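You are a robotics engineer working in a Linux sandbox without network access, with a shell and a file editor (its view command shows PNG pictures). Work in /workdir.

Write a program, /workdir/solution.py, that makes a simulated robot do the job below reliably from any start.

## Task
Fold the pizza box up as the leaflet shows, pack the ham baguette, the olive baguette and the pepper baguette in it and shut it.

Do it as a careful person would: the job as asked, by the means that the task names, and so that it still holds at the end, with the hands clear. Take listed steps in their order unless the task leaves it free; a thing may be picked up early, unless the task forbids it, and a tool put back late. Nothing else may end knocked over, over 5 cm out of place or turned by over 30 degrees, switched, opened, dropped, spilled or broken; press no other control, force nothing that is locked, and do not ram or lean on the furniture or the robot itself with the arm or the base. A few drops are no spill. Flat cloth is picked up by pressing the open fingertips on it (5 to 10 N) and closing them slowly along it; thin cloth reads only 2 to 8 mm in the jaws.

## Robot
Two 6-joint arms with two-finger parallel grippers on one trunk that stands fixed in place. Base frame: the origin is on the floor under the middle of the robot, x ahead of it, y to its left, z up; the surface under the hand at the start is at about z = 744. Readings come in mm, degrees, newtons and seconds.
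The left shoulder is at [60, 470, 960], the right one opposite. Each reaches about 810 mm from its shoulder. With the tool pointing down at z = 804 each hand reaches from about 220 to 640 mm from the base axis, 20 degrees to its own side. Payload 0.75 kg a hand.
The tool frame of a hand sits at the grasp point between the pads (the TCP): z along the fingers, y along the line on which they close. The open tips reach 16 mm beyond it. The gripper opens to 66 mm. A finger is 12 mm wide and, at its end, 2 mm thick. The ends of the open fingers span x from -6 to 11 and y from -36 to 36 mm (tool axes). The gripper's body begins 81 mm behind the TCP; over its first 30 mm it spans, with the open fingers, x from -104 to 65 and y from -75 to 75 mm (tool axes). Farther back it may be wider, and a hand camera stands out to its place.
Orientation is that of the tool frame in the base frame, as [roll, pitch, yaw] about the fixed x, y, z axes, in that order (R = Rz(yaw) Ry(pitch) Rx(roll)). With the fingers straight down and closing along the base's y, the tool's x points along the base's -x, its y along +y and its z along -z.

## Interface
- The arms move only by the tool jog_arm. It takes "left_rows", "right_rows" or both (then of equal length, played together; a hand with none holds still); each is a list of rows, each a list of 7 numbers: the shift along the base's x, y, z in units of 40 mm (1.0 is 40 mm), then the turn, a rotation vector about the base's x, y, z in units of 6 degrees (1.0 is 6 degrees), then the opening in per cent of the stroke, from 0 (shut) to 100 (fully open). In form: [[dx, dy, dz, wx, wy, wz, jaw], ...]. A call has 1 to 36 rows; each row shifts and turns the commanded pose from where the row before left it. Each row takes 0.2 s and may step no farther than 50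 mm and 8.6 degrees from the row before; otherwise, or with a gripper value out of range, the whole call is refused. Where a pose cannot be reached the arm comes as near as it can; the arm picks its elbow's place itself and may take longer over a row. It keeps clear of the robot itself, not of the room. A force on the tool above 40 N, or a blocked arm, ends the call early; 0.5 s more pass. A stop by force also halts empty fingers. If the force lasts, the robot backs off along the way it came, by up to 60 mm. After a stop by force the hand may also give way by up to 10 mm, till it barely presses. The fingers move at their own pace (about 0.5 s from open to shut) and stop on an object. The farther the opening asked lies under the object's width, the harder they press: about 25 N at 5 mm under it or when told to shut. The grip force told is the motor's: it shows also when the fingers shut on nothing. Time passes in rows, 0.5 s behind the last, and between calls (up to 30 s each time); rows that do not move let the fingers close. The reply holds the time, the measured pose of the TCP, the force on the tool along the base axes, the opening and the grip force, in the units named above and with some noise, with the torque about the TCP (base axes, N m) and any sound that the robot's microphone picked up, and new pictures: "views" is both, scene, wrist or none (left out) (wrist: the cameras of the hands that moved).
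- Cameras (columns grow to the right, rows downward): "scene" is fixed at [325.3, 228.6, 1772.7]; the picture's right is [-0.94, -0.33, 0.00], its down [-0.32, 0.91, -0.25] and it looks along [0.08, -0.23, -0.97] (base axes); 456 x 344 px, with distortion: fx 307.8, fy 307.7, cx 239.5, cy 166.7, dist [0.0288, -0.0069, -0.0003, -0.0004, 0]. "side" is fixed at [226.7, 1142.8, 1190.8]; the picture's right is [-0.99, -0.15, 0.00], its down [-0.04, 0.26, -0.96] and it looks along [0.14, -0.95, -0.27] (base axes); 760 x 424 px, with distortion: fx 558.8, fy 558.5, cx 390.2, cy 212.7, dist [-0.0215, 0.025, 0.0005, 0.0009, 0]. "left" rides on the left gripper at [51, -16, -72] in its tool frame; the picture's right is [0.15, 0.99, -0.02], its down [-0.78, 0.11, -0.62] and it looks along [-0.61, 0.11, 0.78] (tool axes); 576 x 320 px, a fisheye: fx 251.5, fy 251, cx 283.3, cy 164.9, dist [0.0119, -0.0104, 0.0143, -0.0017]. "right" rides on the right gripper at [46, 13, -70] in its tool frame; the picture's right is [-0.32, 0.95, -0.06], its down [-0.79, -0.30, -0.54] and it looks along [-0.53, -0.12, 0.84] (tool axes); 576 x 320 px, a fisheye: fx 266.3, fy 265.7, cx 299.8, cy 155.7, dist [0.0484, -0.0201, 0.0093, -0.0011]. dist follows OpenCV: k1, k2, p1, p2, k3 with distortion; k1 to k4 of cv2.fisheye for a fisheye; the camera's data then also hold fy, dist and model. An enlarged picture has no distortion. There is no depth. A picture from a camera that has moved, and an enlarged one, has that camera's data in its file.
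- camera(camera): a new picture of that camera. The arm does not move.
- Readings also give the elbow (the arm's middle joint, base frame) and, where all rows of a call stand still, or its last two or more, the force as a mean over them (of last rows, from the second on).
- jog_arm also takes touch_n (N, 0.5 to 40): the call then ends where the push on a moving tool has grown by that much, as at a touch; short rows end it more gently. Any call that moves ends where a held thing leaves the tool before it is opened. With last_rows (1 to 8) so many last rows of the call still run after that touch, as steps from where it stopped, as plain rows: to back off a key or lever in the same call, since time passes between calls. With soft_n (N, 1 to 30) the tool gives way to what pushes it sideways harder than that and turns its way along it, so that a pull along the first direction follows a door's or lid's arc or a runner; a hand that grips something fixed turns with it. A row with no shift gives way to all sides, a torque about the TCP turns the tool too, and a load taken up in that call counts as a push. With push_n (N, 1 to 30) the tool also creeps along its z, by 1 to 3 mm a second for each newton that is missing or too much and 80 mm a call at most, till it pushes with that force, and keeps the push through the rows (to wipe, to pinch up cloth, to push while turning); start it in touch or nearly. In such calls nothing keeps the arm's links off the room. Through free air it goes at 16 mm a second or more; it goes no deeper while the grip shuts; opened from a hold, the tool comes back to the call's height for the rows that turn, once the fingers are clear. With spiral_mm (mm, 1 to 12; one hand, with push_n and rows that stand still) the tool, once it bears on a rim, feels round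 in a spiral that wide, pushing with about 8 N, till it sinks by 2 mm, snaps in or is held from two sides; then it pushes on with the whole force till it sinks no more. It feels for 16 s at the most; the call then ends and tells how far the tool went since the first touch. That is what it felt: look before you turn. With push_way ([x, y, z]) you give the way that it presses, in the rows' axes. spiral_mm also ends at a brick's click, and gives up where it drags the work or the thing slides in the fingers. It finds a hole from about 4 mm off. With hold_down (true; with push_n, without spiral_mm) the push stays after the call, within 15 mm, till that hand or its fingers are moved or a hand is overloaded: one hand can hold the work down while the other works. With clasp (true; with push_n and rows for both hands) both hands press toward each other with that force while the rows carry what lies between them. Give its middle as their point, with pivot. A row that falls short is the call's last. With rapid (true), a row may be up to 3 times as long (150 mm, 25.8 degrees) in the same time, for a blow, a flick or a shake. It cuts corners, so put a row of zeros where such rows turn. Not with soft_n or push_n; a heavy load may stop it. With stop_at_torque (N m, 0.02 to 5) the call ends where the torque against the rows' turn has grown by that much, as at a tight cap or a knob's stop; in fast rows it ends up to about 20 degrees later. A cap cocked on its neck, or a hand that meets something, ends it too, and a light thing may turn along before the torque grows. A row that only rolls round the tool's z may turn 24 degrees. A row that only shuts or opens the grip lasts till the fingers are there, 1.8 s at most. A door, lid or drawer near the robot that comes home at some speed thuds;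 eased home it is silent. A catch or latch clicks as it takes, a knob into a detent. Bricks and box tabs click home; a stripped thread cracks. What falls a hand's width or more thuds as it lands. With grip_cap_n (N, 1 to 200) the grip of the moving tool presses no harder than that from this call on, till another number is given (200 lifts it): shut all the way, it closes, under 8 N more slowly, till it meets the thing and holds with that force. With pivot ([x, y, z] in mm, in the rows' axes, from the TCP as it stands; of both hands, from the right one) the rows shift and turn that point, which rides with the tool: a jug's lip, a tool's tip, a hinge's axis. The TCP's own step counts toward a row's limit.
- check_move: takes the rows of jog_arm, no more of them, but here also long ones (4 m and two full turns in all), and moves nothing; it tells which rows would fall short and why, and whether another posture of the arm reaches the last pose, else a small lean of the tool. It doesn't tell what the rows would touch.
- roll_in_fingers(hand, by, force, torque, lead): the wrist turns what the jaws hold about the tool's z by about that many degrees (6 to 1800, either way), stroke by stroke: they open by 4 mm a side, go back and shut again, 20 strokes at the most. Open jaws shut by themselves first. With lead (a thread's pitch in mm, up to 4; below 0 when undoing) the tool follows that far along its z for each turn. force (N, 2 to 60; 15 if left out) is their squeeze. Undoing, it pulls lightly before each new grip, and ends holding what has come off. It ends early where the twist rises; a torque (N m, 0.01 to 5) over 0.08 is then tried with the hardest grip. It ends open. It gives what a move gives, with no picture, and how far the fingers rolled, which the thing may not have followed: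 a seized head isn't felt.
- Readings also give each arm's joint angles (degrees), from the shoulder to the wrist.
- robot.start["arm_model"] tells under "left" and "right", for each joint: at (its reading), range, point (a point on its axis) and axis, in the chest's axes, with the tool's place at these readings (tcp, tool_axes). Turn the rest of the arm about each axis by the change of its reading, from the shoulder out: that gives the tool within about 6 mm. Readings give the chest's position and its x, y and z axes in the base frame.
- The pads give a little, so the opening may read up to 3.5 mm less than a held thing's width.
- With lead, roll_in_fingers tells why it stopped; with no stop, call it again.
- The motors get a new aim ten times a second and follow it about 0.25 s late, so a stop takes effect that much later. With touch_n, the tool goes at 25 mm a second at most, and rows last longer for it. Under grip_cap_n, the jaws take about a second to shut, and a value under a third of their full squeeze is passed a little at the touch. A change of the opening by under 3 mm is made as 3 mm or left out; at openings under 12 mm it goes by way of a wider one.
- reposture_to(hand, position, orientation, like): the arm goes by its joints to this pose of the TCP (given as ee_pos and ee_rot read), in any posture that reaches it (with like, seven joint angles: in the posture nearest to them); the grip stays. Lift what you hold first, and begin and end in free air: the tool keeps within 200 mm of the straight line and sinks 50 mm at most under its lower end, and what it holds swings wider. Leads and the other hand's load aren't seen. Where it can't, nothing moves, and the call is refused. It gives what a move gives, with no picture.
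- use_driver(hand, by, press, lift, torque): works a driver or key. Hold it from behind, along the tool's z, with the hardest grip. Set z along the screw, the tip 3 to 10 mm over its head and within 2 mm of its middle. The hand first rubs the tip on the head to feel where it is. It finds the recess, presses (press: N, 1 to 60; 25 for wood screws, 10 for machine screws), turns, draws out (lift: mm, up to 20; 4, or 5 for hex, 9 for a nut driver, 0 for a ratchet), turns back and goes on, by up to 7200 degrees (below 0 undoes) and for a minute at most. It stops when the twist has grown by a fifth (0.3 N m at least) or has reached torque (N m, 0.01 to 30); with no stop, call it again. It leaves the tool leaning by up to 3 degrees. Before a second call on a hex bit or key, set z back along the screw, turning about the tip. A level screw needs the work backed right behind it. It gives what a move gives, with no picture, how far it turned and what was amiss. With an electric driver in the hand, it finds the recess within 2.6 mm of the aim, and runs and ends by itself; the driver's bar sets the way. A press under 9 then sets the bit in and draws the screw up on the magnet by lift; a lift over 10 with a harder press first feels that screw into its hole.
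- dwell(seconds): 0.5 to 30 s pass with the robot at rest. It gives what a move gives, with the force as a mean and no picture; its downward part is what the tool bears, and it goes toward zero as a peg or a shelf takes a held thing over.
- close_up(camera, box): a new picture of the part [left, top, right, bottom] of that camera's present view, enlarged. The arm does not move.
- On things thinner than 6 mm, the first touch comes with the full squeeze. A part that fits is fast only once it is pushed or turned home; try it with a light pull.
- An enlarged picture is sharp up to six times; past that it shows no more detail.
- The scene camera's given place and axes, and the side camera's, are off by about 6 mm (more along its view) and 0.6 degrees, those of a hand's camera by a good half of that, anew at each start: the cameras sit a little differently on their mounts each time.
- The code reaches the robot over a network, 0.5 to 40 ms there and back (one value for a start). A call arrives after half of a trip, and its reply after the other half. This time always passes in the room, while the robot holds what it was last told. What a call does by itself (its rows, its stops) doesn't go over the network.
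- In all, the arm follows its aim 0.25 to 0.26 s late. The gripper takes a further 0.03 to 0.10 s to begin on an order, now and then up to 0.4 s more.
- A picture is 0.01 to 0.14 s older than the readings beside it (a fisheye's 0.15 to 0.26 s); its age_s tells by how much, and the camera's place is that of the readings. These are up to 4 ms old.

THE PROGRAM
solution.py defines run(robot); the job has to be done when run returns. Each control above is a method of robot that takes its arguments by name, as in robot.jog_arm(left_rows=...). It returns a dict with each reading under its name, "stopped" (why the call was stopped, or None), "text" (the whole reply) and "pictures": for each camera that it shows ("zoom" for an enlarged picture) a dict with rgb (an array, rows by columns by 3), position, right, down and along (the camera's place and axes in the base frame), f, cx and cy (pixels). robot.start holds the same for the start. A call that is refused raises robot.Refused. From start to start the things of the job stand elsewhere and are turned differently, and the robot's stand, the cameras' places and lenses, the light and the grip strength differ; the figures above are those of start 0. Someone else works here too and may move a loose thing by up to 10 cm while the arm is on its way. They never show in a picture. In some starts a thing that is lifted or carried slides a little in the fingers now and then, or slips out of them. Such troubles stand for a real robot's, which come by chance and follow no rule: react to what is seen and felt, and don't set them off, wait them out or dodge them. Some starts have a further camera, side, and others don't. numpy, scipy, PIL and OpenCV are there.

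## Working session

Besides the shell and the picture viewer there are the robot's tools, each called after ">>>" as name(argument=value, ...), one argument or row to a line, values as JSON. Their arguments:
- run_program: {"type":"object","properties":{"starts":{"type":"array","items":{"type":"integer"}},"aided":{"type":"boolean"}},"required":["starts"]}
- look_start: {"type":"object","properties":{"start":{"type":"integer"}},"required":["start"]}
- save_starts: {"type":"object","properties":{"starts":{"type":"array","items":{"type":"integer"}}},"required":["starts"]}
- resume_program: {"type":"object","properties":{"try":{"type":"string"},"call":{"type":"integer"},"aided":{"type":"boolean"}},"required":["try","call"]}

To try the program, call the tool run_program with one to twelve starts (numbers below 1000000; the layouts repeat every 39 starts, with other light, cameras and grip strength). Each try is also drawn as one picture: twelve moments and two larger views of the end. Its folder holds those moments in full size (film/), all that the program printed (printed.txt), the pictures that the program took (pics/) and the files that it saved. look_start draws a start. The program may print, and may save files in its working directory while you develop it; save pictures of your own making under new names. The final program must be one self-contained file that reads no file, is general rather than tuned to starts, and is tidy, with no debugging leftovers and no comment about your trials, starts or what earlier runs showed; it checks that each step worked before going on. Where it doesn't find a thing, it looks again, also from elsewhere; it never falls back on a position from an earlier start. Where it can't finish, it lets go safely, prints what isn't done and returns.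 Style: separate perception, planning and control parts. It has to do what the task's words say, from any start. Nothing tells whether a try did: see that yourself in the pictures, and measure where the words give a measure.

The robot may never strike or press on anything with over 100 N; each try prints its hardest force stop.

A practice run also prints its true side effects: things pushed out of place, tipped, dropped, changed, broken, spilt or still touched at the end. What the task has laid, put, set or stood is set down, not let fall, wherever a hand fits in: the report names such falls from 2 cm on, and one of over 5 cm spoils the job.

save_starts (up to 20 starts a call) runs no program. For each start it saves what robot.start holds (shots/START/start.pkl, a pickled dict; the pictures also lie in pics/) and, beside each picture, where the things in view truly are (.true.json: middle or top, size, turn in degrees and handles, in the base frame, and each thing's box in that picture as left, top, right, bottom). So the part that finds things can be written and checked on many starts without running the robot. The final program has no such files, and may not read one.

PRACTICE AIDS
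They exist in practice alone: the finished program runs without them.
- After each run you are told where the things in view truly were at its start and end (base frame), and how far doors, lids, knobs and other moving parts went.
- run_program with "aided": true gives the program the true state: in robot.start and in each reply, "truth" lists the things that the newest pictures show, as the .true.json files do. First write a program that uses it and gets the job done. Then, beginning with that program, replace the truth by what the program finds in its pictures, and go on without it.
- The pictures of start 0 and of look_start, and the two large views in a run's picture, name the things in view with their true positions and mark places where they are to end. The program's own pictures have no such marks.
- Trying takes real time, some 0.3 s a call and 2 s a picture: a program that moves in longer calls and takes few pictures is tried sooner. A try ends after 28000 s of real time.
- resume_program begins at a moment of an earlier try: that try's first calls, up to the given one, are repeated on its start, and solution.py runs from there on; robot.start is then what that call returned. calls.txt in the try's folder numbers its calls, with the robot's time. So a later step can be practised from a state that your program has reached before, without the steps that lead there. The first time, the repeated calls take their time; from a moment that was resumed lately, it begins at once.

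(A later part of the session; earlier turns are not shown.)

```bash
cd /workdir && wc -l src/* && cat src/a_kin.py src/b_box.py
```

```text
   189 src/a_kin.py
   132 src/b_box.py
   575 src/c_see.py
   396 src/d_stroke.py
   307 src/e_plan.py
   252 src/f_ctl.py
   378 src/g_job.py
  2229 total
import re
from contextlib import suppress
from dataclasses import dataclass, field, replace
from functools import cached_property
from itertools import compress, permutations, product
from random import random

import cv2
import numpy as np
from scipy.ndimage import map_coordinates
from scipy.optimize import least_squares
from scipy.spatial.distance import cdist
from scipy.spatial.transform import Rotation

# ======================================================================================
# Geometry and kinematics (millimetres and degrees throughout)
# ======================================================================================

HANDS = ("left", "right")
UP = np.array([0.0, 0.0, 1.0])
DOWN = np.diag([-1.0, 1.0, -1.0])
FLANGE = np.array([[0.0, 0.0, 1.0], [0.0, 1.0, 0.0], [-1.0, 0.0, 0.0]])
UPPER_ARM = np.array([60.0, 0.0, 300.0])
FOREARM = 300.0
HAND = 199.8
TIP = 16.0
STROKE = 66.0
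JOINT_LOW = np.array([-120.0, -70.0, 26.0, -168.0, 16.0, -168.0])
JOINT_HIGH = np.array([120.0, 67.0, 160.0, 168.0, 121.0, 168.0])


def vec(*values):
    return np.array(values, float)


def unit(v):
    return v / np.maximum(np.linalg.norm(v, axis=-1, keepdims=True), 1e-12)


def sin(angle):
    return np.sin(np.radians(angle))


def cos(angle):
    return np.cos(np.radians(angle))


def atan2(y, x):
    return np.degrees(np.arctan2(y, x))


def wrap(angle, period=360.0):
    return (angle + period / 2) % period - period / 2


def rx(angle):
    c, s = cos(angle), sin(angle)
    return np.array([[1, 0, 0], [0, c, -s], [0, s, c]])


def ry(angle):
    c, s = cos(angle), sin(angle)
    return np.array([[c, 0, s], [0, 1, 0], [-s, 0, c]])


def rz(angle):
    c, s = cos(angle), sin(angle)
    return np.array([[c, -s, 0], [s, c, 0], [0, 0, 1]])


def turn(rotvec):
    """Rotation matrix of a rotation vector."""
    return cv2.Rodrigues(np.radians(np.asarray(rotvec, float)))[0]


def turn_of(matrix):
    """Rotation vector of a rotation matrix."""
    return np.degrees(Rotation.from_matrix(matrix).as_rotvec())


def lean(heading, tilt):
    """Rotation that swings a downward tool's tip by `tilt` towards `heading`."""
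    return turn(tilt * vec(sin(heading), -cos(heading), 0))


class Chain:
    """Kinematics of one six-joint arm."""

    def __init__(self, shoulder):
        self.shoulder = np.asarray(shoulder, float)

    def frames(self, q):
        """Points on and directions of the joint axes, then the TCP's place and axes."""
        r0 = rz(q[0])
        elbow = self.shoulder + r0 @ ry(q[1]) @ UPPER_ARM
        r2 = r0 @ ry(q[1] + q[2] - 90)
        wrist = elbow + FOREARM * r2[:, 0]
        r4 = r2 @ rx(q[3]) @ ry(q[4])
        points = np.array([self.shoulder, self.shoulder, elbow, wrist, wrist, wrist])
        axes = np.array([UP, r0[:, 1], r0[:, 1], r2[:, 0], r4[:, 1], r4[:, 0]])
        return points, axes, wrist + HAND * r4[:, 0], r4 @ rx(q[5]) @ FLANGE

    def pose(self, q):
        return self.frames(q)[2:]

    def jacobian(self, q):
        points, axes, tcp, _ = self.frames(q)
        return np.c_[np.radians(np.cross(axes, tcp - points)), axes].T

    def gravity(self, q):
        """Approximate torque of the arm's own weight on each joint."""
        points, axes, tcp, rot = self.frames(q)
        masses = ((0.79, points[1] + 0.69 * (points[2] - points[1]), 2),
                  (0.73, points[2] + 0.62 * (points[3] - points[2]), 3),
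                  (0.72, tcp + rot @ vec(-10, 0, -100), 6))
        torque = np.zeros(6)
        for mass, centre, n in masses:
            arm = centre - points[:n]
            torque[:n] += 9.81e-3 * mass * (arm[:, 0] * axes[:n, 1] - arm[:, 1] * axes[:n, 0])
        return torque

    def joints(self, tcp, rot):
        """Joint angles (elbow up, wrist bent down) for any number of poses; NaN if out of reach."""
        wrist = tcp - HAND * rot[..., 2] - self.shoulder
        upper, span = np.linalg.norm(UPPER_ARM), np.linalg.norm(wrist, axis=-1)
        span = np.where((span > 60) & (span < upper + FOREARM - 0.5), span, np.nan)
        crook = atan2(UPPER_ARM[0], UPPER_ARM[2])
        rise = np.degrees(np.arccos((upper ** 2 + span ** 2 - FOREARM ** 2) / (2 * upper * span)))
        bend = np.degrees(np.arccos((upper ** 2 + FOREARM ** 2 - span ** 2) / (2 * upper * FOREARM)))
        q0 = atan2(wrist[..., 1], wrist[..., 0])
        q1 = 90 - atan2(wrist[..., 2], np.hypot(wrist[..., 0], wrist[..., 1])) - rise - crook
        q2 = 180 - bend + crook
        c0, s0, c2, s2 = (f(a)[..., None] for a in (q0, q1 + q2 - 90) for f in (cos, sin))
        x, y, z = np.moveaxis(rot @ FLANGE.T, -2, 0)
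        x, y = c0 * x + s0 * y, c0 * y - s0 * x
        x, z = c2 * x - s2 * z, s2 * x + c2 * z
        q4 = atan2(np.hypot(x[..., 1], x[..., 2]), x[..., 0])
        return np.stack([q0, q1, q2, atan2(y[..., 0], -z[..., 0]), q4, atan2(x[..., 1], x[..., 2])], -1)

    def bones(self, q):
        """Points along the forearm and on into the hand."""
        points, _, tcp, _ = self.frames(q)
        return np.r_[np.linspace(points[2], points[3], 9), np.linspace(points[3], tcp, 6)[1:3]]

    def tip_pose(self, q):
        tcp, rot = self.pose(q)
        return tcp + TIP * rot[:, 2], rot

    def solve(self, tip, rot):
        return self.joints(tip - TIP * rot[..., 2], rot)


# The hand's rail, motor, bracket and camera, as blocks in tool axes from between the fingertips.
HAND_PARTS = np.array([[[-30, -75, -121], [30, 75, -97]], [[-33, -33, -250], [33, 33, -121]],
                       [[-104, -22, -158], [-30, 22, -108]], [[30, -28, -115], [66, 28, -78]]], float)


def finger_size(depth):
    """Half the width, and the thickness, of a finger so far behind its tip."""
    return np.minimum(6 + 0.35 * depth, 27), np.minimum(2 + 0.43 * depth, 26)


def finger_points(gap, depths):
    return np.array([(sx * finger_size(d)[0], sy * (gap / 2 + finger_size(d)[1]), -d)
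                     for d in depths for sx in (-1, 1) for sy in (-1, 1)])


BODY_POINTS = np.array([corner for part in HAND_PARTS for corner in product(*part.T)]
                       + [(x, y, -97) for x in (-30, 30) for y in (-40, 0, 40)]
                       + [(x, y, -185) for x in (-33, 33) for y in (-33, 33)] + [(0, -75, -97), (0, 75, -97)])
SHUT_HAND, OPEN_HAND = (np.r_[finger_points(gap, (0, 15, 32, 57)), BODY_POINTS] for gap in (0, STROKE))


def hand_points(tips, rots, gaps):
    """Points on the hand's surface, for each of several poses."""
    shapes = SHUT_HAND + (OPEN_HAND - SHUT_HAND) * (gaps / STROKE)[:, None, None]
    return tips[:, None] + shapes @ rots.transpose(0, 2, 1)


def hand_distance(points, tips, rots, gaps, spared=0.0):
    """Distance of points from the hand in each of several poses; the `spared` end of the fingers is left out."""
    x, y, z = np.moveaxis((points - tips[:, None]) @ rots, -1, 0)
    width, thickness = finger_size(np.maximum(-z, 0))
    beyond = np.abs(y) - gaps[:, None] / 2
    distance = np.maximum.reduce([np.abs(x) - width, -beyond, beyond - thickness, z + spared, -97 - z])
    for low, high in HAND_PARTS:
        faces = [np.maximum(a - v, v - b) for v, a, b in zip((x, y, z), low, high)]
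        distance = np.minimum(distance, np.maximum.reduce(faces))
    return distance

# ======================================================================================
# The box: its cut, in the frame of its base (x to the far side, y to the front wall)
# ======================================================================================

CARD = 3.2


def mirrored(half):
    return half + [(-x, y) for x, y in reversed(half)]


def cut_panels():
    """Each panel's parent, a point on its crease, its way from the crease, and its flat outline."""
    panels = {
        "base": (None, (0, 0), (0, 1), mirrored([(91.5, -96.5), (91.5, 96.5)])),
        "front": ("base", (0, 96.5), (0, 1), mirrored([(93, 96.5), (93, 144.5)])),
        "rim": ("front", (0, 144.5), (0, 1), mirrored([(88.6, 144.5), (88.6, 151.4)])),
        "inner": ("rim", (0, 151.4), (0, 1), mirrored([(88.6, 151.4), (86, 196.4)])),
        "back": ("base", (0, -96.5), (0, -1), mirrored([(91, -145), (91, -96.5)])),
        "lid": ("back", (0, -145), (0, -1), mirrored([(87.3, -326.2), (87.3, -145)])),
        "flap": ("lid", (0, -326.2), (0, -1), mirrored([(70.7, -365.3), (82, -326.2)]))}
    for s, side in ((1, "far"), (-1, "near")):
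        for name, parent, crease, way, outline in (
                (side, "base", (91.5, 0), (1, 0), [(91.5, -93.2), (139.5, -93.2), (139.5, 93.2), (91.5, 93.2)]),
                (side + " front ear", side, (116.3, 93.2), (0, 1),
                 [(94.8, 93.2), (137.9, 93.2), (137.9, 132.5), (128, 152.3), (94.8, 152.3)]),
                (side + " back ear", side, (116.3, -93.2), (0, -1),
                 [(94.8, -147.5), (128, -147.5), (137.9, -129), (137.9, -93.2), (94.8, -93.2)]),
                (side + " wing", "lid", (87.3, -236), (1, 0),
                 [(87.3, -318.5), (127.2, -304.3), (127.2, -194), (120.5, -180), (112, -166.5), (102.5, -156.5),
                  (87.3, -150.5)])):
            panels[name] = (parent, (s * crease[0], crease[1]), (s * way[0], way[1]),
                            [(s * x, y) for x, y in outline][::s])
    return {name: (parent, vec(*crease, 0), vec(*way, 0), np.c_[outline, np.zeros(len(outline))])
            for name, (parent, crease, way, outline) in panels.items()}


def outline_points(outline, step):
    """Points along a closed outline, and the outward normal at each."""
    points, normals = [], []
    for a, b in zip(outline, np.roll(outline, -1, 0)):
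        count = int(np.ceil(np.linalg.norm(b - a) / step))
        points += [a + (b - a) * (i + 0.5) / count for i in range(count)]
        normals += [np.cross(unit(b - a), UP)] * count
    return np.array(points), np.array(normals)


PANELS = cut_panels()
SURFACES = {name: np.concatenate([outline, outline_points(outline, 10)[0],
                                  outline_points((outline + outline.mean(0)) / 2, 30)[0]])
            for name, (_, _, _, outline) in PANELS.items()}


class Box:
    """Where the box stands (the table's point under its middle) and how far each crease is folded."""

    def __init__(self, origin, yaw, folds=None):
        self.origin, self.yaw = np.array(origin, float), float(yaw)
        self.folds = dict(folds or dict.fromkeys(PANELS, 0.0))

    @property
    def rot(self):
        return rz(self.yaw)

    def at(self, x, y, z=0.0):
        return self.origin + self.rot @ vec(x, y, z)

    def local(self, points):
        return (points - self.origin) @ self.rot

    def folded(self, changes):
        return Box(self.origin, self.yaw, {**self.folds, **changes})

    def frame(self, name):
        """Rotation and shift that take a panel's flat coordinates to the base frame."""
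        parent, crease, way, _ = PANELS[name]
        if parent is None:
            return self.rot, self.origin + CARD / 2 * UP
        rot, shift = self.frame(parent)
        fold = turn(self.folds[name] * vec(way[1], -way[0], 0))
        return rot @ fold, shift + rot @ (crease - fold @ crease)

    def place(self, name, points):
        rot, shift = self.frame(name)
        return np.asarray(points, float) @ rot.T + shift

    def crease(self, name):
        """A crease's middle and its axes: out to the unfolded panel, along the crease, and to the inside."""
        parent, crease, way, _ = PANELS[name]
        return self.place(parent, crease), self.frame(parent)[0] @ np.c_[way, np.cross(UP, way), UP]

    def surface(self):
        return np.concatenate([self.place(name, points) for name, points in SURFACES.items()])

    def standing(self):
        return [wall for wall in ("far", "near", "front") if self.folds[wall] > 65]

    def at_origin(self):
        return Box(np.zeros(3), 0, self.folds)


class Block:
    """A convex obstacle, as planes with outward normals."""

    def __init__(self, normals, points, loose=False):
        self.normals, self.loose = unit(np.array(normals, float)), loose
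        self.offsets = (self.normals * points).sum(1)

    def distance(self, points):
        return (self.normals @ points.reshape(-1, 3).T - self.offsets[:, None]).max(0).reshape(points.shape[:-1])


def upright_block(centre, yaw, size, slanted=False):
    """A block standing on `centre`; a slanted one slopes down to its own -y edge."""
    normals = np.r_[np.eye(3), -np.eye(3)[:2]]
    points = normals * size * vec(0.5, 0.5, 1)
    if slanted:
        normals[4] = 0, -size[2], size[1]
    return Block(normals @ rz(yaw).T, centre + points @ rz(yaw).T, loose=True)


def hull_block(points):
    """The upright prism round points."""
    corners = points[cv2.convexHull(points[:, :2].astype(np.float32), returnPoints=False)[:, 0]]
    return Block(np.cross(np.roll(corners, -1, 0) - corners, UP), corners)


def platform_blocks(table_height):
    """The robot's slab, under which flat card fits, and its column; both with the margin that it keeps from them."""
    return [Block([(1, 0, 0), UP, -UP], [(180, 0, 0), 845 * UP, (table_height + 12) * UP]),
            Block([(1, 0, 0), (1, 1, 0), (1, -1, 0), UP], [(100, 0, 0), (100, 190, 0), (100, -190, 0), 845 * UP])]
```

```bash
cd /workdir && cat src/c_see.py
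```

```text
# ======================================================================================
# Perception: pictures, and the things on the table
# ======================================================================================

TABLE_HEIGHT = 742.0
LEAFLET = vec(420, 193, 265)
TRAY = vec(161, 261, 28)
LOAF = vec(125, 44, 16)


def grid(*axes):
    return np.stack(np.meshgrid(*axes, indexing="ij"), -1).reshape(-1, len(axes)).astype(float)


def ramp(values, low, high):
    return np.clip((values - low) / (high - low), 0, 1)


def sample(image, pixels):
    return map_coordinates(image, [pixels[..., 1], pixels[..., 0]], order=1)


def paint(image, pixels, value):
    cv2.fillConvexPoly(image, cv2.convexHull(np.int32(pixels.round())), value)


class Picture:
    """A picture with its camera's pose, and maps of what its pixels show, judged against the table's colour.

    Warmth is 0 for the table and 1 for the card; the food is redder. Dark pixels are none of the three.
    """

    def __init__(self, data, white=None, card=0.42):
        self.position, self.axes = vec(*data["position"]), np.c_[data["right"], data["down"], data["along"]]
        self.focal, self.centre = vec(data["f"], data.get("fy", data["f"])), vec(data["cx"], data["cy"])
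        self.fisheye, self.dist = data.get("model") == "fisheye", data.get("dist", np.zeros(5))
        rgb = cv2.GaussianBlur(np.float32(data["rgb"]), (0, 0), 0.7)
        self.white, self.card = self.table_colour(rgb) if white is None else white, card
        self.red, self.green, self.blue = np.moveaxis(rgb / self.white + 0.06, -1, 0)
        self.warmth = np.log(self.red / self.blue) / card
        lit = ramp(self.red, 0.26, 0.34)
        self.tan = ramp(self.warmth, 0.33, 0.67) * lit
        self.clear = ramp(self.warmth, 0.67, 0.33) * ramp(self.red, 0.42, 0.52)
        self.food = ramp(np.log(self.red / self.green) / card, 0.5, 0.72) * lit

    def table_colour(self, rgb):
        pixels = self.project(grid(range(250, 700, 10), range(-450, 450, 10), [TABLE_HEIGHT]))
        colours = np.stack([sample(channel, pixels) for channel in np.moveaxis(rgb, -1, 0)], -1)
        blue = colours[:, 2]
        return np.median(colours[blue >= np.percentile(blue[blue > 0], 75)], axis=0)

    def project(self, points):
        local, k = (points - self.position) @ self.axes, self.dist
        radius = np.hypot(local[..., 0], local[..., 1]) + 1e-9
        if self.fisheye:
            r = np.arctan2(radius, local[..., 2])
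            r = r * np.polyval([*k[3::-1], 1], np.minimum(r, 1.5) ** 2)
        else:
            r = radius / np.maximum(local[..., 2], 1)
            r = r * np.polyval([k[4], k[1], k[0], 1], np.minimum(r, 1.2) ** 2)
        return self.centre + self.focal * local[..., :2] * (r / radius)[..., None]

    def scale(self, points):
        """Pixels to a millimetre."""
        return self.focal[0] / np.linalg.norm(points - self.position, axis=-1)

    @cached_property
    def grain(self):
        """Strength and doubled direction of the edges in and round the card, and where they can be told."""
        known = cv2.erode(np.minimum(self.tan + self.clear, 1), np.ones((5, 5)))
        slopes = [np.gradient(cv2.GaussianBlur(image, (0, 0), 0.8)) for image in (np.log(self.red), 0.4 * self.warmth)]
        doubled = sum((x + 1j * y) ** 2 for y, x in slopes)
        doubled *= known * cv2.dilate(self.tan, np.ones((5, 5))) / (np.abs(doubled) + 0.035 ** 2)
        return [cv2.GaussianBlur(part, (0, 0), 1.5) for part in (doubled.real, doubled.imag, known)]

    def across(self, points, tangents, outwards):
        """Where edges lie in the picture, their outward normals there, and the pixels they move a millimetre."""
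        pixels = self.project(points)
        rates = self.project(points[:, None] + 0.1 * np.eye(3)) / 0.1 - pixels[:, None] / 0.1
        normals = unit((tangents[:, None] @ rates)[:, 0, ::-1] * (1, -1))
        rates = (rates @ normals[..., None])[..., 0]
        signs = np.sign((rates * outwards).sum(1))[:, None]
        return pixels, signs * normals, signs * rates


def find_steps(image, inside, outside, pixels, normals, reach, least):
    """How far along each normal the image steps down from `inside` to `outside`; NaN where it doesn't."""
    offsets = np.arange(-np.ceil(np.max(reach)) - 3, np.ceil(np.max(reach)) + 3.1, 0.5)
    lines = pixels[:, None] + offsets[:, None] * normals[:, None]
    aside = 2 * normals[:, None, ::-1] * (1, -1)
    one, other = (values[:, 3:-9] - values[:, 9:-3] for values in sample(image, np.array([lines + aside, lines - aside])))
    drops, offsets = (one + other) / 2, offsets[6:-6]
    valid = ((sample(inside, lines[:, :-12]) > 0.5) & (sample(outside, lines[:, 12:]) > 0.5)
             & (np.minimum(one, other) > np.maximum(least, 0.6 * drops)) & (np.abs(offsets) <= np.c_[reach]))
    peaks = (valid * drops * (1 - 0.5 * np.abs(offsets) / np.c_[reach])).argmax(1)
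    weights = np.maximum(drops, 0) ** 4 * (np.abs(offsets - offsets[peaks, None]) <= 2) + 1e-12
    return np.where(valid.any(1), weights @ offsets / weights.sum(1), np.nan)


def finger_edges():
    """Points, tangents and outward normals of the open fingers' outline, as the hand's camera sees it."""
    edges = np.array([[(13.5, 45.1, -24), (8.5, 35.2, 0), (1, 0, 0)], [(8.5, 33, 0.8), (-1.7, 33, 0.8), (0, 0, 1)],
                      [(-1.7, 33, 0), (-6, 33, -24), (-1, 0, 0)]])
    return np.array([(a + t * (b - a), unit(b - a), out) for a, b, out in np.r_[edges, edges * (1, -1, 1)]
                     for t in np.linspace(0.2, 0.8, 7)]).transpose(1, 0, 2)


def camera_mount(picture, tip, rot):
    """Place and axes of a hand's camera in the tool's axes, set right by the fingertips; and whether they showed."""
    points, tangents, outwards = finger_edges() @ rot.T
    shift, dark = np.zeros(3), ramp(picture.red, 0.45, 0.35)
    for reach in (28, 20, 12, 6, 3, 3):
        pixels, normals, rates = picture.across(tip + shift + points, tangents, outwards)
        offsets = find_steps(-picture.red, dark, 1 - dark, pixels, normals, reach, 0.08)
        weights = np.nan_to_num(1 / (1 + (2 * offsets / reach) ** 2))
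        shift += np.linalg.solve(rates.T * weights @ rates + np.eye(3) / 9,
                                 rates.T @ (weights * np.nan_to_num(offsets)) - shift / 9)
    return ((picture.position - tip - shift) @ rot, rot.T @ picture.axes), weights.mean() > 0.6


def posed(points, poses):
    """Points set down at each of several poses (x, y, z, yaw)."""
    c, s = cos(poses[..., 3:]), sin(poses[..., 3:])
    x, y, z = points.T
    return poses[..., None, :3] + np.stack([c * x - s * y, s * x + c * y, z + 0 * c], -1)


class Pattern:
    """Points on a thing, and points beside it, by which it is found in a map of a picture."""

    def __init__(self, inside, outside):
        self.points = np.r_[inside, outside]
        self.weights = np.r_[np.full(len(inside), 1 / len(inside)), np.full(len(outside), -1 / len(outside))]

    def score(self, picture, image, poses):
        return np.concatenate([sample(image, picture.project(posed(self.points, part))) @ self.weights
                               for part in np.array_split(poses, len(poses) // 2000 + 1)])

    def find(self, picture, image, poses, step, swing):
        """The best pose, and its score, from first guesses that lie `step` mm and `swing` degrees apart."""
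        moves = grid(*[(-1, 0, 1)] * 2, [0], (-1, 0, 1))
        scale = picture.scale(poses[:, :3].mean(0))
        for level in range(6):
            scores = self.score(picture, cv2.GaussianBlur(image, (0, 0), scale * max(step / 2, 3)), poses)
            best = poses[np.argsort(-scores)[:24 >> level or 1]]
            step, swing = step / 2, swing / 2
            poses = (best[:, None] + moves * (step, step, 0, swing)).reshape(-1, 4)
        return best[0], scores.max()


def around(centre, reach, step, yaws):
    offsets = np.arange(-reach, reach + 1, step)
    return np.r_[centre, 0] + grid(offsets, offsets, [0], yaws)


def find_leaflet(picture, image, height):
    """The leaflet's pose, by its three rows of drawings and the paper between them."""
    def on_sheet(places):
        return np.array([(x, rise * cos(60) - LEAFLET[1] / 2, rise * sin(60)) for x, rise in places])

    drawings = [*product((-153, -50, 48, 150), (140, 225)), *product((-160, -130, -45, -5, 110, 144), (45, 62))]
    paper = [*product((-195, -101, 0, 99, 195), (100, 182, 270)), *product((-90, 50, 72, 180, 198), (25, 50, 75))]
    guesses = grid(range(460, 1000, 16), range(-640, 640, 16), [height], range(-138, -41, 8))
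    return Pattern(on_sheet(drawings), on_sheet(paper)).find(picture, image, guesses, 16, 8)


def loaf_outline(length, width):
    """Points round a baguette."""
    angles, straight = np.arange(15, 360, 30), (length - width) / 2
    ends = np.c_[np.sign(cos(angles)) * straight + width / 2 * cos(angles), width / 2 * sin(angles), 0 * angles]
    return np.r_[ends, grid(np.linspace(-0.8, 0.8, 7) * straight, (-width / 2, width / 2), [0])]


def find_loaves(picture, guesses, count):
    """The poses of the baguettes that lie near any of the guesses."""
    pattern, image, loaves = Pattern(loaf_outline(112, 34), loaf_outline(138, 54)), picture.food.copy(), []
    while len(loaves) < count:
        pose, score = pattern.find(picture, image, guesses, 12, 15)
        if score < 0.3:
            break
        loaves.append(pose)
        paint(image, picture.project(posed(pattern.points, pose)), 0)
    return loaves


def name_loaves(picture, loaves):
    """Tell three baguettes apart: ham is the least yellow, and pepper greener than olive."""
    tops = picture.project(posed(grid(range(-45, 46, 2), range(-10, 11, 2), [7]), np.array(loaves)))
    red, green, blue = (sample(channel, tops) for channel in (picture.red, picture.green, picture.blue))
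    ham = np.percentile(green / blue, 25, axis=1).argmin()
    olive, pepper = sorted({0, 1, 2} - {ham}, key=lambda i: np.percentile(green[i] / red[i] * green[i], 25))
    return {"ham": loaves[ham], "olive": loaves[olive], "pepper": loaves[pepper]}


def follow_loaves(loaves, expected):
    """Tell baguettes apart by where they were last, allowing that one has been moved."""
    def strain(order):
        return sum(np.linalg.norm(loaf[:2] - place[:2]) ** 0.5 for loaf, place in zip(order, expected.values()))

    return dict(zip(expected, min(permutations(loaves), key=strain)))


def rectangle(size, count=2):
    along = np.linspace(-0.5, 0.5, count)
    return np.r_[grid((-0.5, 0.5), along, [0]), grid(along, (-0.5, 0.5), [0])] * size


def find_tray(picture, centre):
    """The pose and size of the tray that lies about `centre`, by its rim, which is darker than the table."""
    def best(guesses, sizes, swing):
        finds = [(*Pattern(rectangle(size - 6, 16), rectangle(size + 14, 16)).find(picture, image, guesses, 8, swing), size)
                 for size in sizes]
        return max(finds, key=lambda find: find[1])[::2]

    brightest = cv2.dilate(np.minimum(picture.red, 1.1), np.ones([2 * int(9 * picture.scale(centre)) + 3] * 2))
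    image, parts = ramp(picture.red / brightest, 0.9, 0.6) * (brightest > 0.5), np.linspace(0.9, 1.1, 6)
    pose, _ = best(around(centre, 104, 8, range(-90, 90, 6)), np.outer(parts, TRAY), 6)
    return best(around(pose[:3], 24, 8, pose[3] + vec(-3, 0, 3)), grid(parts, parts, [1]) * TRAY, 3)


# ======================================================================================
# Perception: the box's pose and folds, and the errors of cameras and arms
# ======================================================================================


def lineage(name):
    return [name, *lineage(PANELS[name][0])] if PANELS[name][0] else []


def slab_planes(outline):
    normals = np.cross(unit(np.roll(outline, -1, 0) - outline), UP)
    planes = np.r_[np.c_[normals, (normals * outline).sum(1)], [(0, 0, 1, CARD / 2), (0, 0, -1, CARD / 2)]]
    return np.resize(planes, (9, 4))


PANEL_NAMES = list(PANELS)
STRIPS = {"front": ("rim", "inner"), "back": ("lid",)}
SLABS = np.array([slab_planes(panel[3]) for panel in PANELS.values()])
MOVED_BY = np.array([[other in lineage(name) for other in PANELS] for name in PANELS])
EDGES = np.concatenate([np.insert(np.hstack(outline_points(panel[3], 7)), 6, i, axis=1)
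                        for i, panel in enumerate(PANELS.values())])


def moved_with(names):
    """Which panels move when the named creases do."""
    return MOVED_BY[:, [PANEL_NAMES.index(name) for name in names]].any(1)


class Contour:
    """Points on the edges of the box's panels that are in sight from `eye`."""

    def __init__(self, box, eye, panels=None):
        rots, shifts = (np.array(parts) for parts in zip(*map(box.frame, PANELS)))
        self.normals = SLABS[..., :3] @ rots.transpose(0, 2, 1)
        self.heights = SLABS[..., 3] + (self.normals @ (shifts - eye)[..., None])[..., 0]
        edges = EDGES if panels is None else EDGES[panels[EDGES[:, 6].astype(int)]]
        panel = edges[:, 6].astype(int)
        points, outwards = ((rots[panel] @ edges[:, i:i + 3, None])[..., 0] for i in (0, 3))
        faces, rays = rots[panel, :, 2], points + shifts[panel] - eye
        rays += CARD / 2 * faces * np.sign((rays * faces).sum(1) * -(rays * outwards).sum(1))[:, None]
        tangents = np.cross(faces, outwards)
        aside = unit(np.cross(tangents, rays))
        aside *= np.sign((aside * outwards).sum(1))[:, None]
        lengths = np.linalg.norm(rays, axis=1)
        near, far = (self.hits(unit(rays + np.c_[room] * aside)) for room in (0.5, 1.5 + lengths / 200))
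        depth = np.minimum(near, far)
        turned = np.abs((faces * rots[depth.argmin(1), :, 2]).sum(1)) < cos(25)
        seen = (near.min(1) > lengths - 3) & (turned | (depth.min(1) > lengths + 12))
        self.points, self.tangents, self.outwards = (v[seen] for v in (eye + rays, tangents, aside))
        self.panel, self.against_table = panel[seen], np.isinf(depth.min(1))[seen]

    def hits(self, rays):
        """How far each ray goes till it meets each panel."""
        slopes = (rays @ self.normals.reshape(-1, 3).T).reshape(len(rays), -1, 9) + 1e-12
        lengths = self.heights / slopes
        enter, leave = np.where(slopes < 0, lengths, 0).max(2), np.where(slopes > 0, lengths, np.inf).min(2)
        return np.where(enter < leave, enter, np.inf)


def box_pattern(box, picture):
    contour = Contour(box, picture.position)
    return Pattern(*(box.local(contour.points + room * contour.outwards)[contour.against_table][::2] for room in (-7, 7)))


def fold_evidence(box, pictures, name):
    """How well a panel, and those that hang on it, match the edges in the pictures."""
    total = 0.0
    for picture in pictures:
        contour = Contour(box, picture.position, MOVED_BY[:, PANEL_NAMES.index(name)])
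        pixels, normals, _ = picture.across(contour.points, contour.tangents, contour.outwards)
        (x, y), (straight, slanted, known) = normals.T, (sample(part, pixels) for part in picture.grain)
< truncated lines 294-295 >
...g = sample(picture.clear, inside) + contour.against_table * sample(picture.tan, outside)
        spacing = np.linalg.norm(picture.project(contour.points + 7 * contour.tangents) - pixels, axis=1)
        total += np.minimum(spacing / 5, 1) @ (straight * (x * x - y * y) + slanted * 2 * x * y - 0.15 * known - 0.3 * wrong)
    return total


def find_fold(box, pictures, name, spans):
    """A crease's angle within its span, and by how much that matches better than clearly different ones.

    A wall can only be told together with the strip that hangs on it, so that strip's angles are given too.
    The strip stays bent far only while it holds its wall upright.
    """
    strip = STRIPS.get(name, ())
    names, columns = (name, *strip), [0] + [1] * len(strip)

    def scores(options):
        evidence = [fold_evidence(box.folded(dict(zip(names, angles))), pictures, name) for angles in options]
        return evidence - np.abs(options - [box.folds[crease] for crease in names]).mean(1) / 60

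    steps = (5, 2) if strip else (3,)
    options = grid(*(np.arange(*spans[crease], step) for crease, step in zip(names, steps)))[:, columns]
    if name == "front":
        options = np.r_[options * (1, 1, 0), options * (1, 1, 1 if box.folds["inner"] > 75 else 1 / 3)]
    options = options[(options[:, 1:] < 66).all(1) | (options[:, 0] > 75)]
    coarse = scores(options)
    near = options[coarse.argmax()] + grid(*[range(-2, 3)] * len(steps))[:, columns]
    fine = scores(near)
    best = near[fine.argmax()]
    return dict(zip(names, best)), fine.max() - coarse[np.abs((options - best).sum(1)) > 12].max(initial=-np.inf)


def box_mask(box, picture):
    mask = np.zeros(picture.red.shape, np.uint8)
    for name, panel in PANELS.items():
        outline = np.linspace(panel[3], np.roll(panel[3], -1, 0), 8, endpoint=False, axis=1).reshape(-1, 3)
        for face in (-CARD / 2, CARD / 2):
            pixels = np.clip(picture.project(box.place(name, outline + face * UP)), -5000, 5000)
            cv2.fillPoly(mask, [np.int32(16 * pixels)], 1, shift=4)
    return mask


def twists(points, axes):
    """Velocity at the origin and rate of turn, for a degree about each axis."""
    return np.radians(np.c_[np.cross(points, axes), axes])


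class Tracker:
    """A Kalman filter over the box's pose and folds, the scene camera's mount, and the arms' joint errors.

    An arm's error has a lasting part, and a passing one that changes with its posture.
    """

    POSE, PLACE, FOLDS, SCENE = np.r_[:4], np.r_[0, 1, 3], np.r_[4:19], np.r_[19:25]
    LASTING = {"left": np.r_[25:31], "right": np.r_[31:37]}
    PASSING = {"left": np.r_[37:43], "right": np.r_[43:49]}
    PLAY = vec(0.15, 0.15, 0.2, 0.4, 0.3, 0.5)

    def __init__(self, chains, pose):
        self.chains, self.mean, self.locked = chains, np.r_[pose, np.zeros(45)], {}
        self.cov = np.diag(np.r_[30, 30, 8, 5, [0.3] * 15, 6, 6, 10, [0.6] * 3, [1.5, 1, 1, 4, 2, 4] * 2,
                                 self.PLAY, self.PLAY] ** 2)

    @property
    def box(self):
        return Box(self.mean[:3], self.mean[3], zip(PANELS, self.mean[self.FOLDS]))

    def joint_error(self, hand):
        return self.mean[self.LASTING[hand]] + self.mean[self.PASSING[hand]]

    def assume(self, which, values, spread):
        """Forget what was known of some numbers."""
        self.mean[which], self.cov[which], self.cov[:, which] = values, 0, 0
        self.loosen(which, spread)

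    def loosen(self, which, spread):
        self.cov[which, which] += np.square(spread)

    def assume_folds(self, folds):
        self.mean[self.FOLDS] = list(self.box.folded(folds).folds.values())

    def predict(self):
        """Allow for what happens between two looks: the arms move, the box shifts, and creases give."""
        self.assume_folds(self.locked)
        raised = moved_with(compress(PANELS, self.mean[self.FOLDS] > 7))
        loose = raised & ~np.isin(PANEL_NAMES, list(self.locked))
        self.assume(self.FOLDS, raised * self.mean[self.FOLDS], np.where(loose, 3, 0.4))
        self.loosen(self.PLACE, (7, 7, 2))
        for hand in HANDS:
            self.assume(self.PASSING[hand], 0, self.PLAY)

    def place_camera(self, view):
        """Put a view's camera where it is now thought to be; returns how each number moves it."""
        moves = np.zeros((len(self.mean), 6))
        if view.camera in HANDS:
            points, axes, tcp, rot = self.chains[view.camera].frames(view.joints + self.joint_error(view.camera))
            view.picture.position, view.picture.axes = tcp + rot @ (view.mount[0] + TIP * UP), rot @ view.mount[1]
            moves[self.LASTING[view.camera]] = moves[self.PASSING[view.camera]] = twists(points, axes)
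        else:
            shift, swing = self.mean[self.SCENE].reshape(2, 3)
            view.picture.position, view.picture.axes = view.mount[0] + shift, turn(swing) @ view.mount[1]
            moves[self.SCENE] = np.r_[np.eye(3, 6), twists(view.picture.position, np.eye(3))]
        return moves

    def measure(self, view, panels, part):
        """The outline's offsets (in units of their noise), how each number changes them, and which are not hidden."""
        moves, box, picture = -self.place_camera(view), self.box, view.picture
        moves[self.POSE] = np.r_[np.eye(3, 6), twists(box.origin, UP[None])]
        middles, axes = zip(*map(box.crease, PANEL_NAMES[1:]))
        moves[self.FOLDS[1:]] = twists(np.array(middles), -np.array(axes)[:, :, 1])
        contour = Contour(box, picture.position, panels)
        pixels, normals, rates = picture.across(contour.points, contour.tangents, contour.outwards)
        known = picture.tan + picture.clear
        use = contour.against_table & (sample(known, pixels + 3 * normals) * sample(known, pixels - 3 * normals) > 0.6)
        slopes = np.c_[rates, np.cross(contour.points, rates)][use] @ moves.T
        slopes[:, self.FOLDS] *= MOVED_BY[contour.panel[use]]
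        if not use.any():
            return np.zeros(0), slopes, np.zeros(0)
        noise = np.hypot(0.7, 0.7 * picture.scale(contour.points[use]))
        reach = 2.5 * noise + part * np.minimum(2.5 * np.sqrt((slopes @ self.cov * slopes).sum(1)), 50)
        offsets = find_steps(picture.warmth, picture.tan * (picture.warmth < 1.6), picture.clear,
                             pixels[use], normals[use], reach, 0.15)
        return offsets / noise, slopes / noise[:, None], reach / noise

    def fit(self, views, panels=None):
        """Update from the box's outline; returns the share of it that matches, and the new covariance."""
        prior, information = self.mean.copy(), np.linalg.inv(self.cov)
        for part in (1, 1, 0.6, 0.35, 0.2, 0.1, 0, 0):
            measured = [self.measure(view, panels, part) for view in views]
            offsets, slopes, reach = (np.concatenate(parts) for parts in zip(*measured))
            weights = np.nan_to_num(0.25 / (1 + (2.5 * offsets / reach) ** 2) ** 2) / (reach / 2.5)
            total = information + slopes.T * weights @ slopes
            self.mean += np.linalg.solve(total, slopes.T @ (weights * np.nan_to_num(offsets))
                                         + information @ (prior - self.mean))
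        return [np.isfinite(offsets) for offsets, _, _ in measured], np.linalg.inv(total)


@dataclass
class View:
    camera: str
    picture: Picture
    mount: tuple
    joints: np.ndarray = None


class Eyes:
    """Takes pictures, and keeps each camera's colours and mount, and which creases have moved unseen."""

    def __init__(self, rig):
        self.rig, self.tracker, self.tray, self.unsure = rig, None, None, {}
        self.colours, self.mounts = {}, {}
        self.overview = self.view("scene", rig.robot.start["pictures"]["scene"]).picture

    def view(self, camera, data):
        picture = Picture(data, *self.colours.get(camera, ()))
        self.colours[camera] = picture.white, picture.card
        view = View(camera, picture, (picture.position, picture.axes))
        if camera in HANDS:
            arm = self.rig.arms[camera]
            mount, sure = self.mounts.get(camera) or camera_mount(picture, *arm.chain.tip_pose(arm.q_read))
            self.mounts[camera] = sure and (mount, sure)
            view = View(camera, picture, mount, arm.q_read)
        if self.tracker:
            self.tracker.place_camera(view)
        return view

    def take(self, camera):
        return self.view(camera, self.rig.call("camera", camera=camera)["pictures"][camera])

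    def close_up(self, points):
        pixels, size = self.overview.project(points), vec(*self.overview.red.shape[::-1])
        half = size * min((np.ptp(pixels, axis=0) / 2 / size).max() + 0.05, 0.5)
        middle = np.clip((pixels.min(0) + pixels.max(0)) / 2, half, size - half)
        reply = self.rig.call("close_up", camera="scene", box=[int(v) for v in (*middle - half, *middle + half)])
        return self.view("scene", reply["pictures"]["zoom"])

    def box_view(self):
        """A close view of the box, with room for panels that may not have been folded."""
        box = self.tracker.box
        unfolded = box.folded({name: low for name, (low, _) in self.unsure.items()})
        return self.close_up(np.r_[box.surface(), unfolded.surface()])

    def learn_colours(self, view):
        """Take the colours of card and table from both sides of the blank's outline."""
        picture = view.picture
        contour = Contour(self.tracker.box, picture.position)
        card, table = (sample(picture.warmth, pixels)[sample(shown, pixels) > 0.5] for pixels, shown in (
            (picture.project(contour.points - 12 * contour.outwards), picture.tan),
            (picture.project(contour.points + 12 * contour.outwards), picture.clear)))
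        if min(len(card), len(table)) > 30:
            cast = np.exp(np.median(table) * picture.card * vec(0.5, 0, -0.5))
            self.colours[view.camera] = picture.white * cast, picture.card * (np.median(card) - np.median(table))

    def update(self, views):
        """Fit the box to the views and tell whether it matches the first; others that it doesn't are left out."""
        tracker = self.tracker
        tracker.predict()
        before = tracker.mean.copy()
        while True:
            matches, cov = tracker.fit(views, ~moved_with(self.unsure))
            first, *shares = [(match.sum() + 8) / (len(match) + 8) for match in matches]
            if min(shares, default=1) > 0.6:
                break
            tracker.mean = before.copy()
            views = views[:1] + [view for view, share in zip(views[1:], shares) if share > min(shares)]
        if first < 0.73 or sum(map(sum, matches)) < 30:
            tracker.mean = before
            return False
        tracker.cov = cov
        for hand, arm in self.rig.arms.items():
            arm.zero_error = tracker.joint_error(hand)
        return True

    def expect(self, *strokes):
        """Note the creases that strokes will move, the chief one first, with the span that each may be left in."""
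        box, keys = self.tracker.box, [key for stroke in strokes for key in stroke.keys]
        self.unsure = {}
        for name in (strokes[0].touches[0], *compress(PANELS, moved_with(strokes[0].touches))):
            angles = [box.folds[name], *(key.folds[name] for key in keys if name in key.folds)]
            self.unsure[name] = min(angles) - 22, max(angles) + 15

    def find_folds(self, views, spans, least=3.5):
        """Measure creases, each within its span; returns the ones that showed clearly."""
        clear = []
        for name in PANELS:
            if name in spans and name not in (*self.tracker.locked, *STRIPS["front"], *clear):
                folds, margin = find_fold(self.tracker.box, [view.picture for view in views], name, spans)
                if margin > least:
                    self.tracker.assume_folds(folds)
                    clear += folds
        return clear

    def find_box(self):
        """Search the whole table for the box, in about the shape that it is thought to have."""
        picture, known = self.take("scene").picture, self.tracker
        box = known.box if known else Box(vec(400, 0, TABLE_HEIGHT), 0)
        yaws = box.yaw + (np.arange(-42, 43, 6) if known else np.arange(-180, 180, 6))
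        guesses = grid(range(180, 680, 16), range(-480, 400, 16), box.origin[2:], yaws)
        pose, score = box_pattern(box, picture).find(picture, picture.tan - picture.clear, guesses, 16, 6)
        if score < 0.6:
            return False
        self.tracker = known or Tracker(self.rig.chains, pose)
        before = self.tracker.mean.copy()
        self.tracker.assume(Tracker.PLACE, pose[Tracker.PLACE], (15, 15, 4))
        views = [self.box_view()]
        if self.update(views):
            return True
        if known:
            self.tracker.fit(views, ~moved_with(self.unsure))
            self.find_folds(views, {name: (min(box.folds[name], 0) - 18, max(box.folds[name], 0) + 30)
                                    for name in PANEL_NAMES[1:]} | self.unsure)
            if self.update(views):
                return True
        self.tracker.mean = before
        self.tracker = known
        return False

    def find_room(self, expected, count):
        """The leaflet's pose, the tray's pose and size, and the poses by name of the `count` baguettes in sight."""
        box, picture = self.tracker.box, self.take("scene").picture
        guesses = grid(range(160, 760, 12), range(-600, 600, 12), [box.origin[2] + LOAF[2]], range(0, 180, 15))
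        loaves, others = find_loaves(picture, guesses, count), box_mask(box, picture)
        for loaf in loaves:
            paint(others, picture.project(posed(loaf_outline(150, 70), loaf)), 1)
        leaflet, score = find_leaflet(picture, (picture.tan - picture.clear) * (1 - others), box.origin[2])
        near = [place[:2] for place in (*loaves, *expected.values(), self.tray) if place is not None]
        if score < 0.9 or not near:
            return None
        guesses = guesses[cdist(guesses[:, :2], near).min(1) < 150]
        picture = self.close_up(guesses[:, :3]).picture
        loaves = find_loaves(picture, guesses, count)
        if len(loaves) < count:
            return None
        centre = np.mean(loaves, axis=0) if self.tray is None else self.tray
        self.tray, size = find_tray(picture, vec(*centre[:2], box.origin[2] + 11))
        named = name_loaves(picture, loaves) if loaves and not expected else follow_loaves(loaves, expected)
        return leaflet, (self.tray, size), named

    def find_loaf(self, hand, loaf):
        """A baguette's pose as the hand's camera sees it, if it still lies about where it did."""
        found = find_loaves(self.take(hand).picture, around(loaf[:3], 12, 12, loaf[3] + vec(-15, 0, 15)), 1)
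        return found[0] if found and np.linalg.norm(found[0] - loaf) < 18 else None
```

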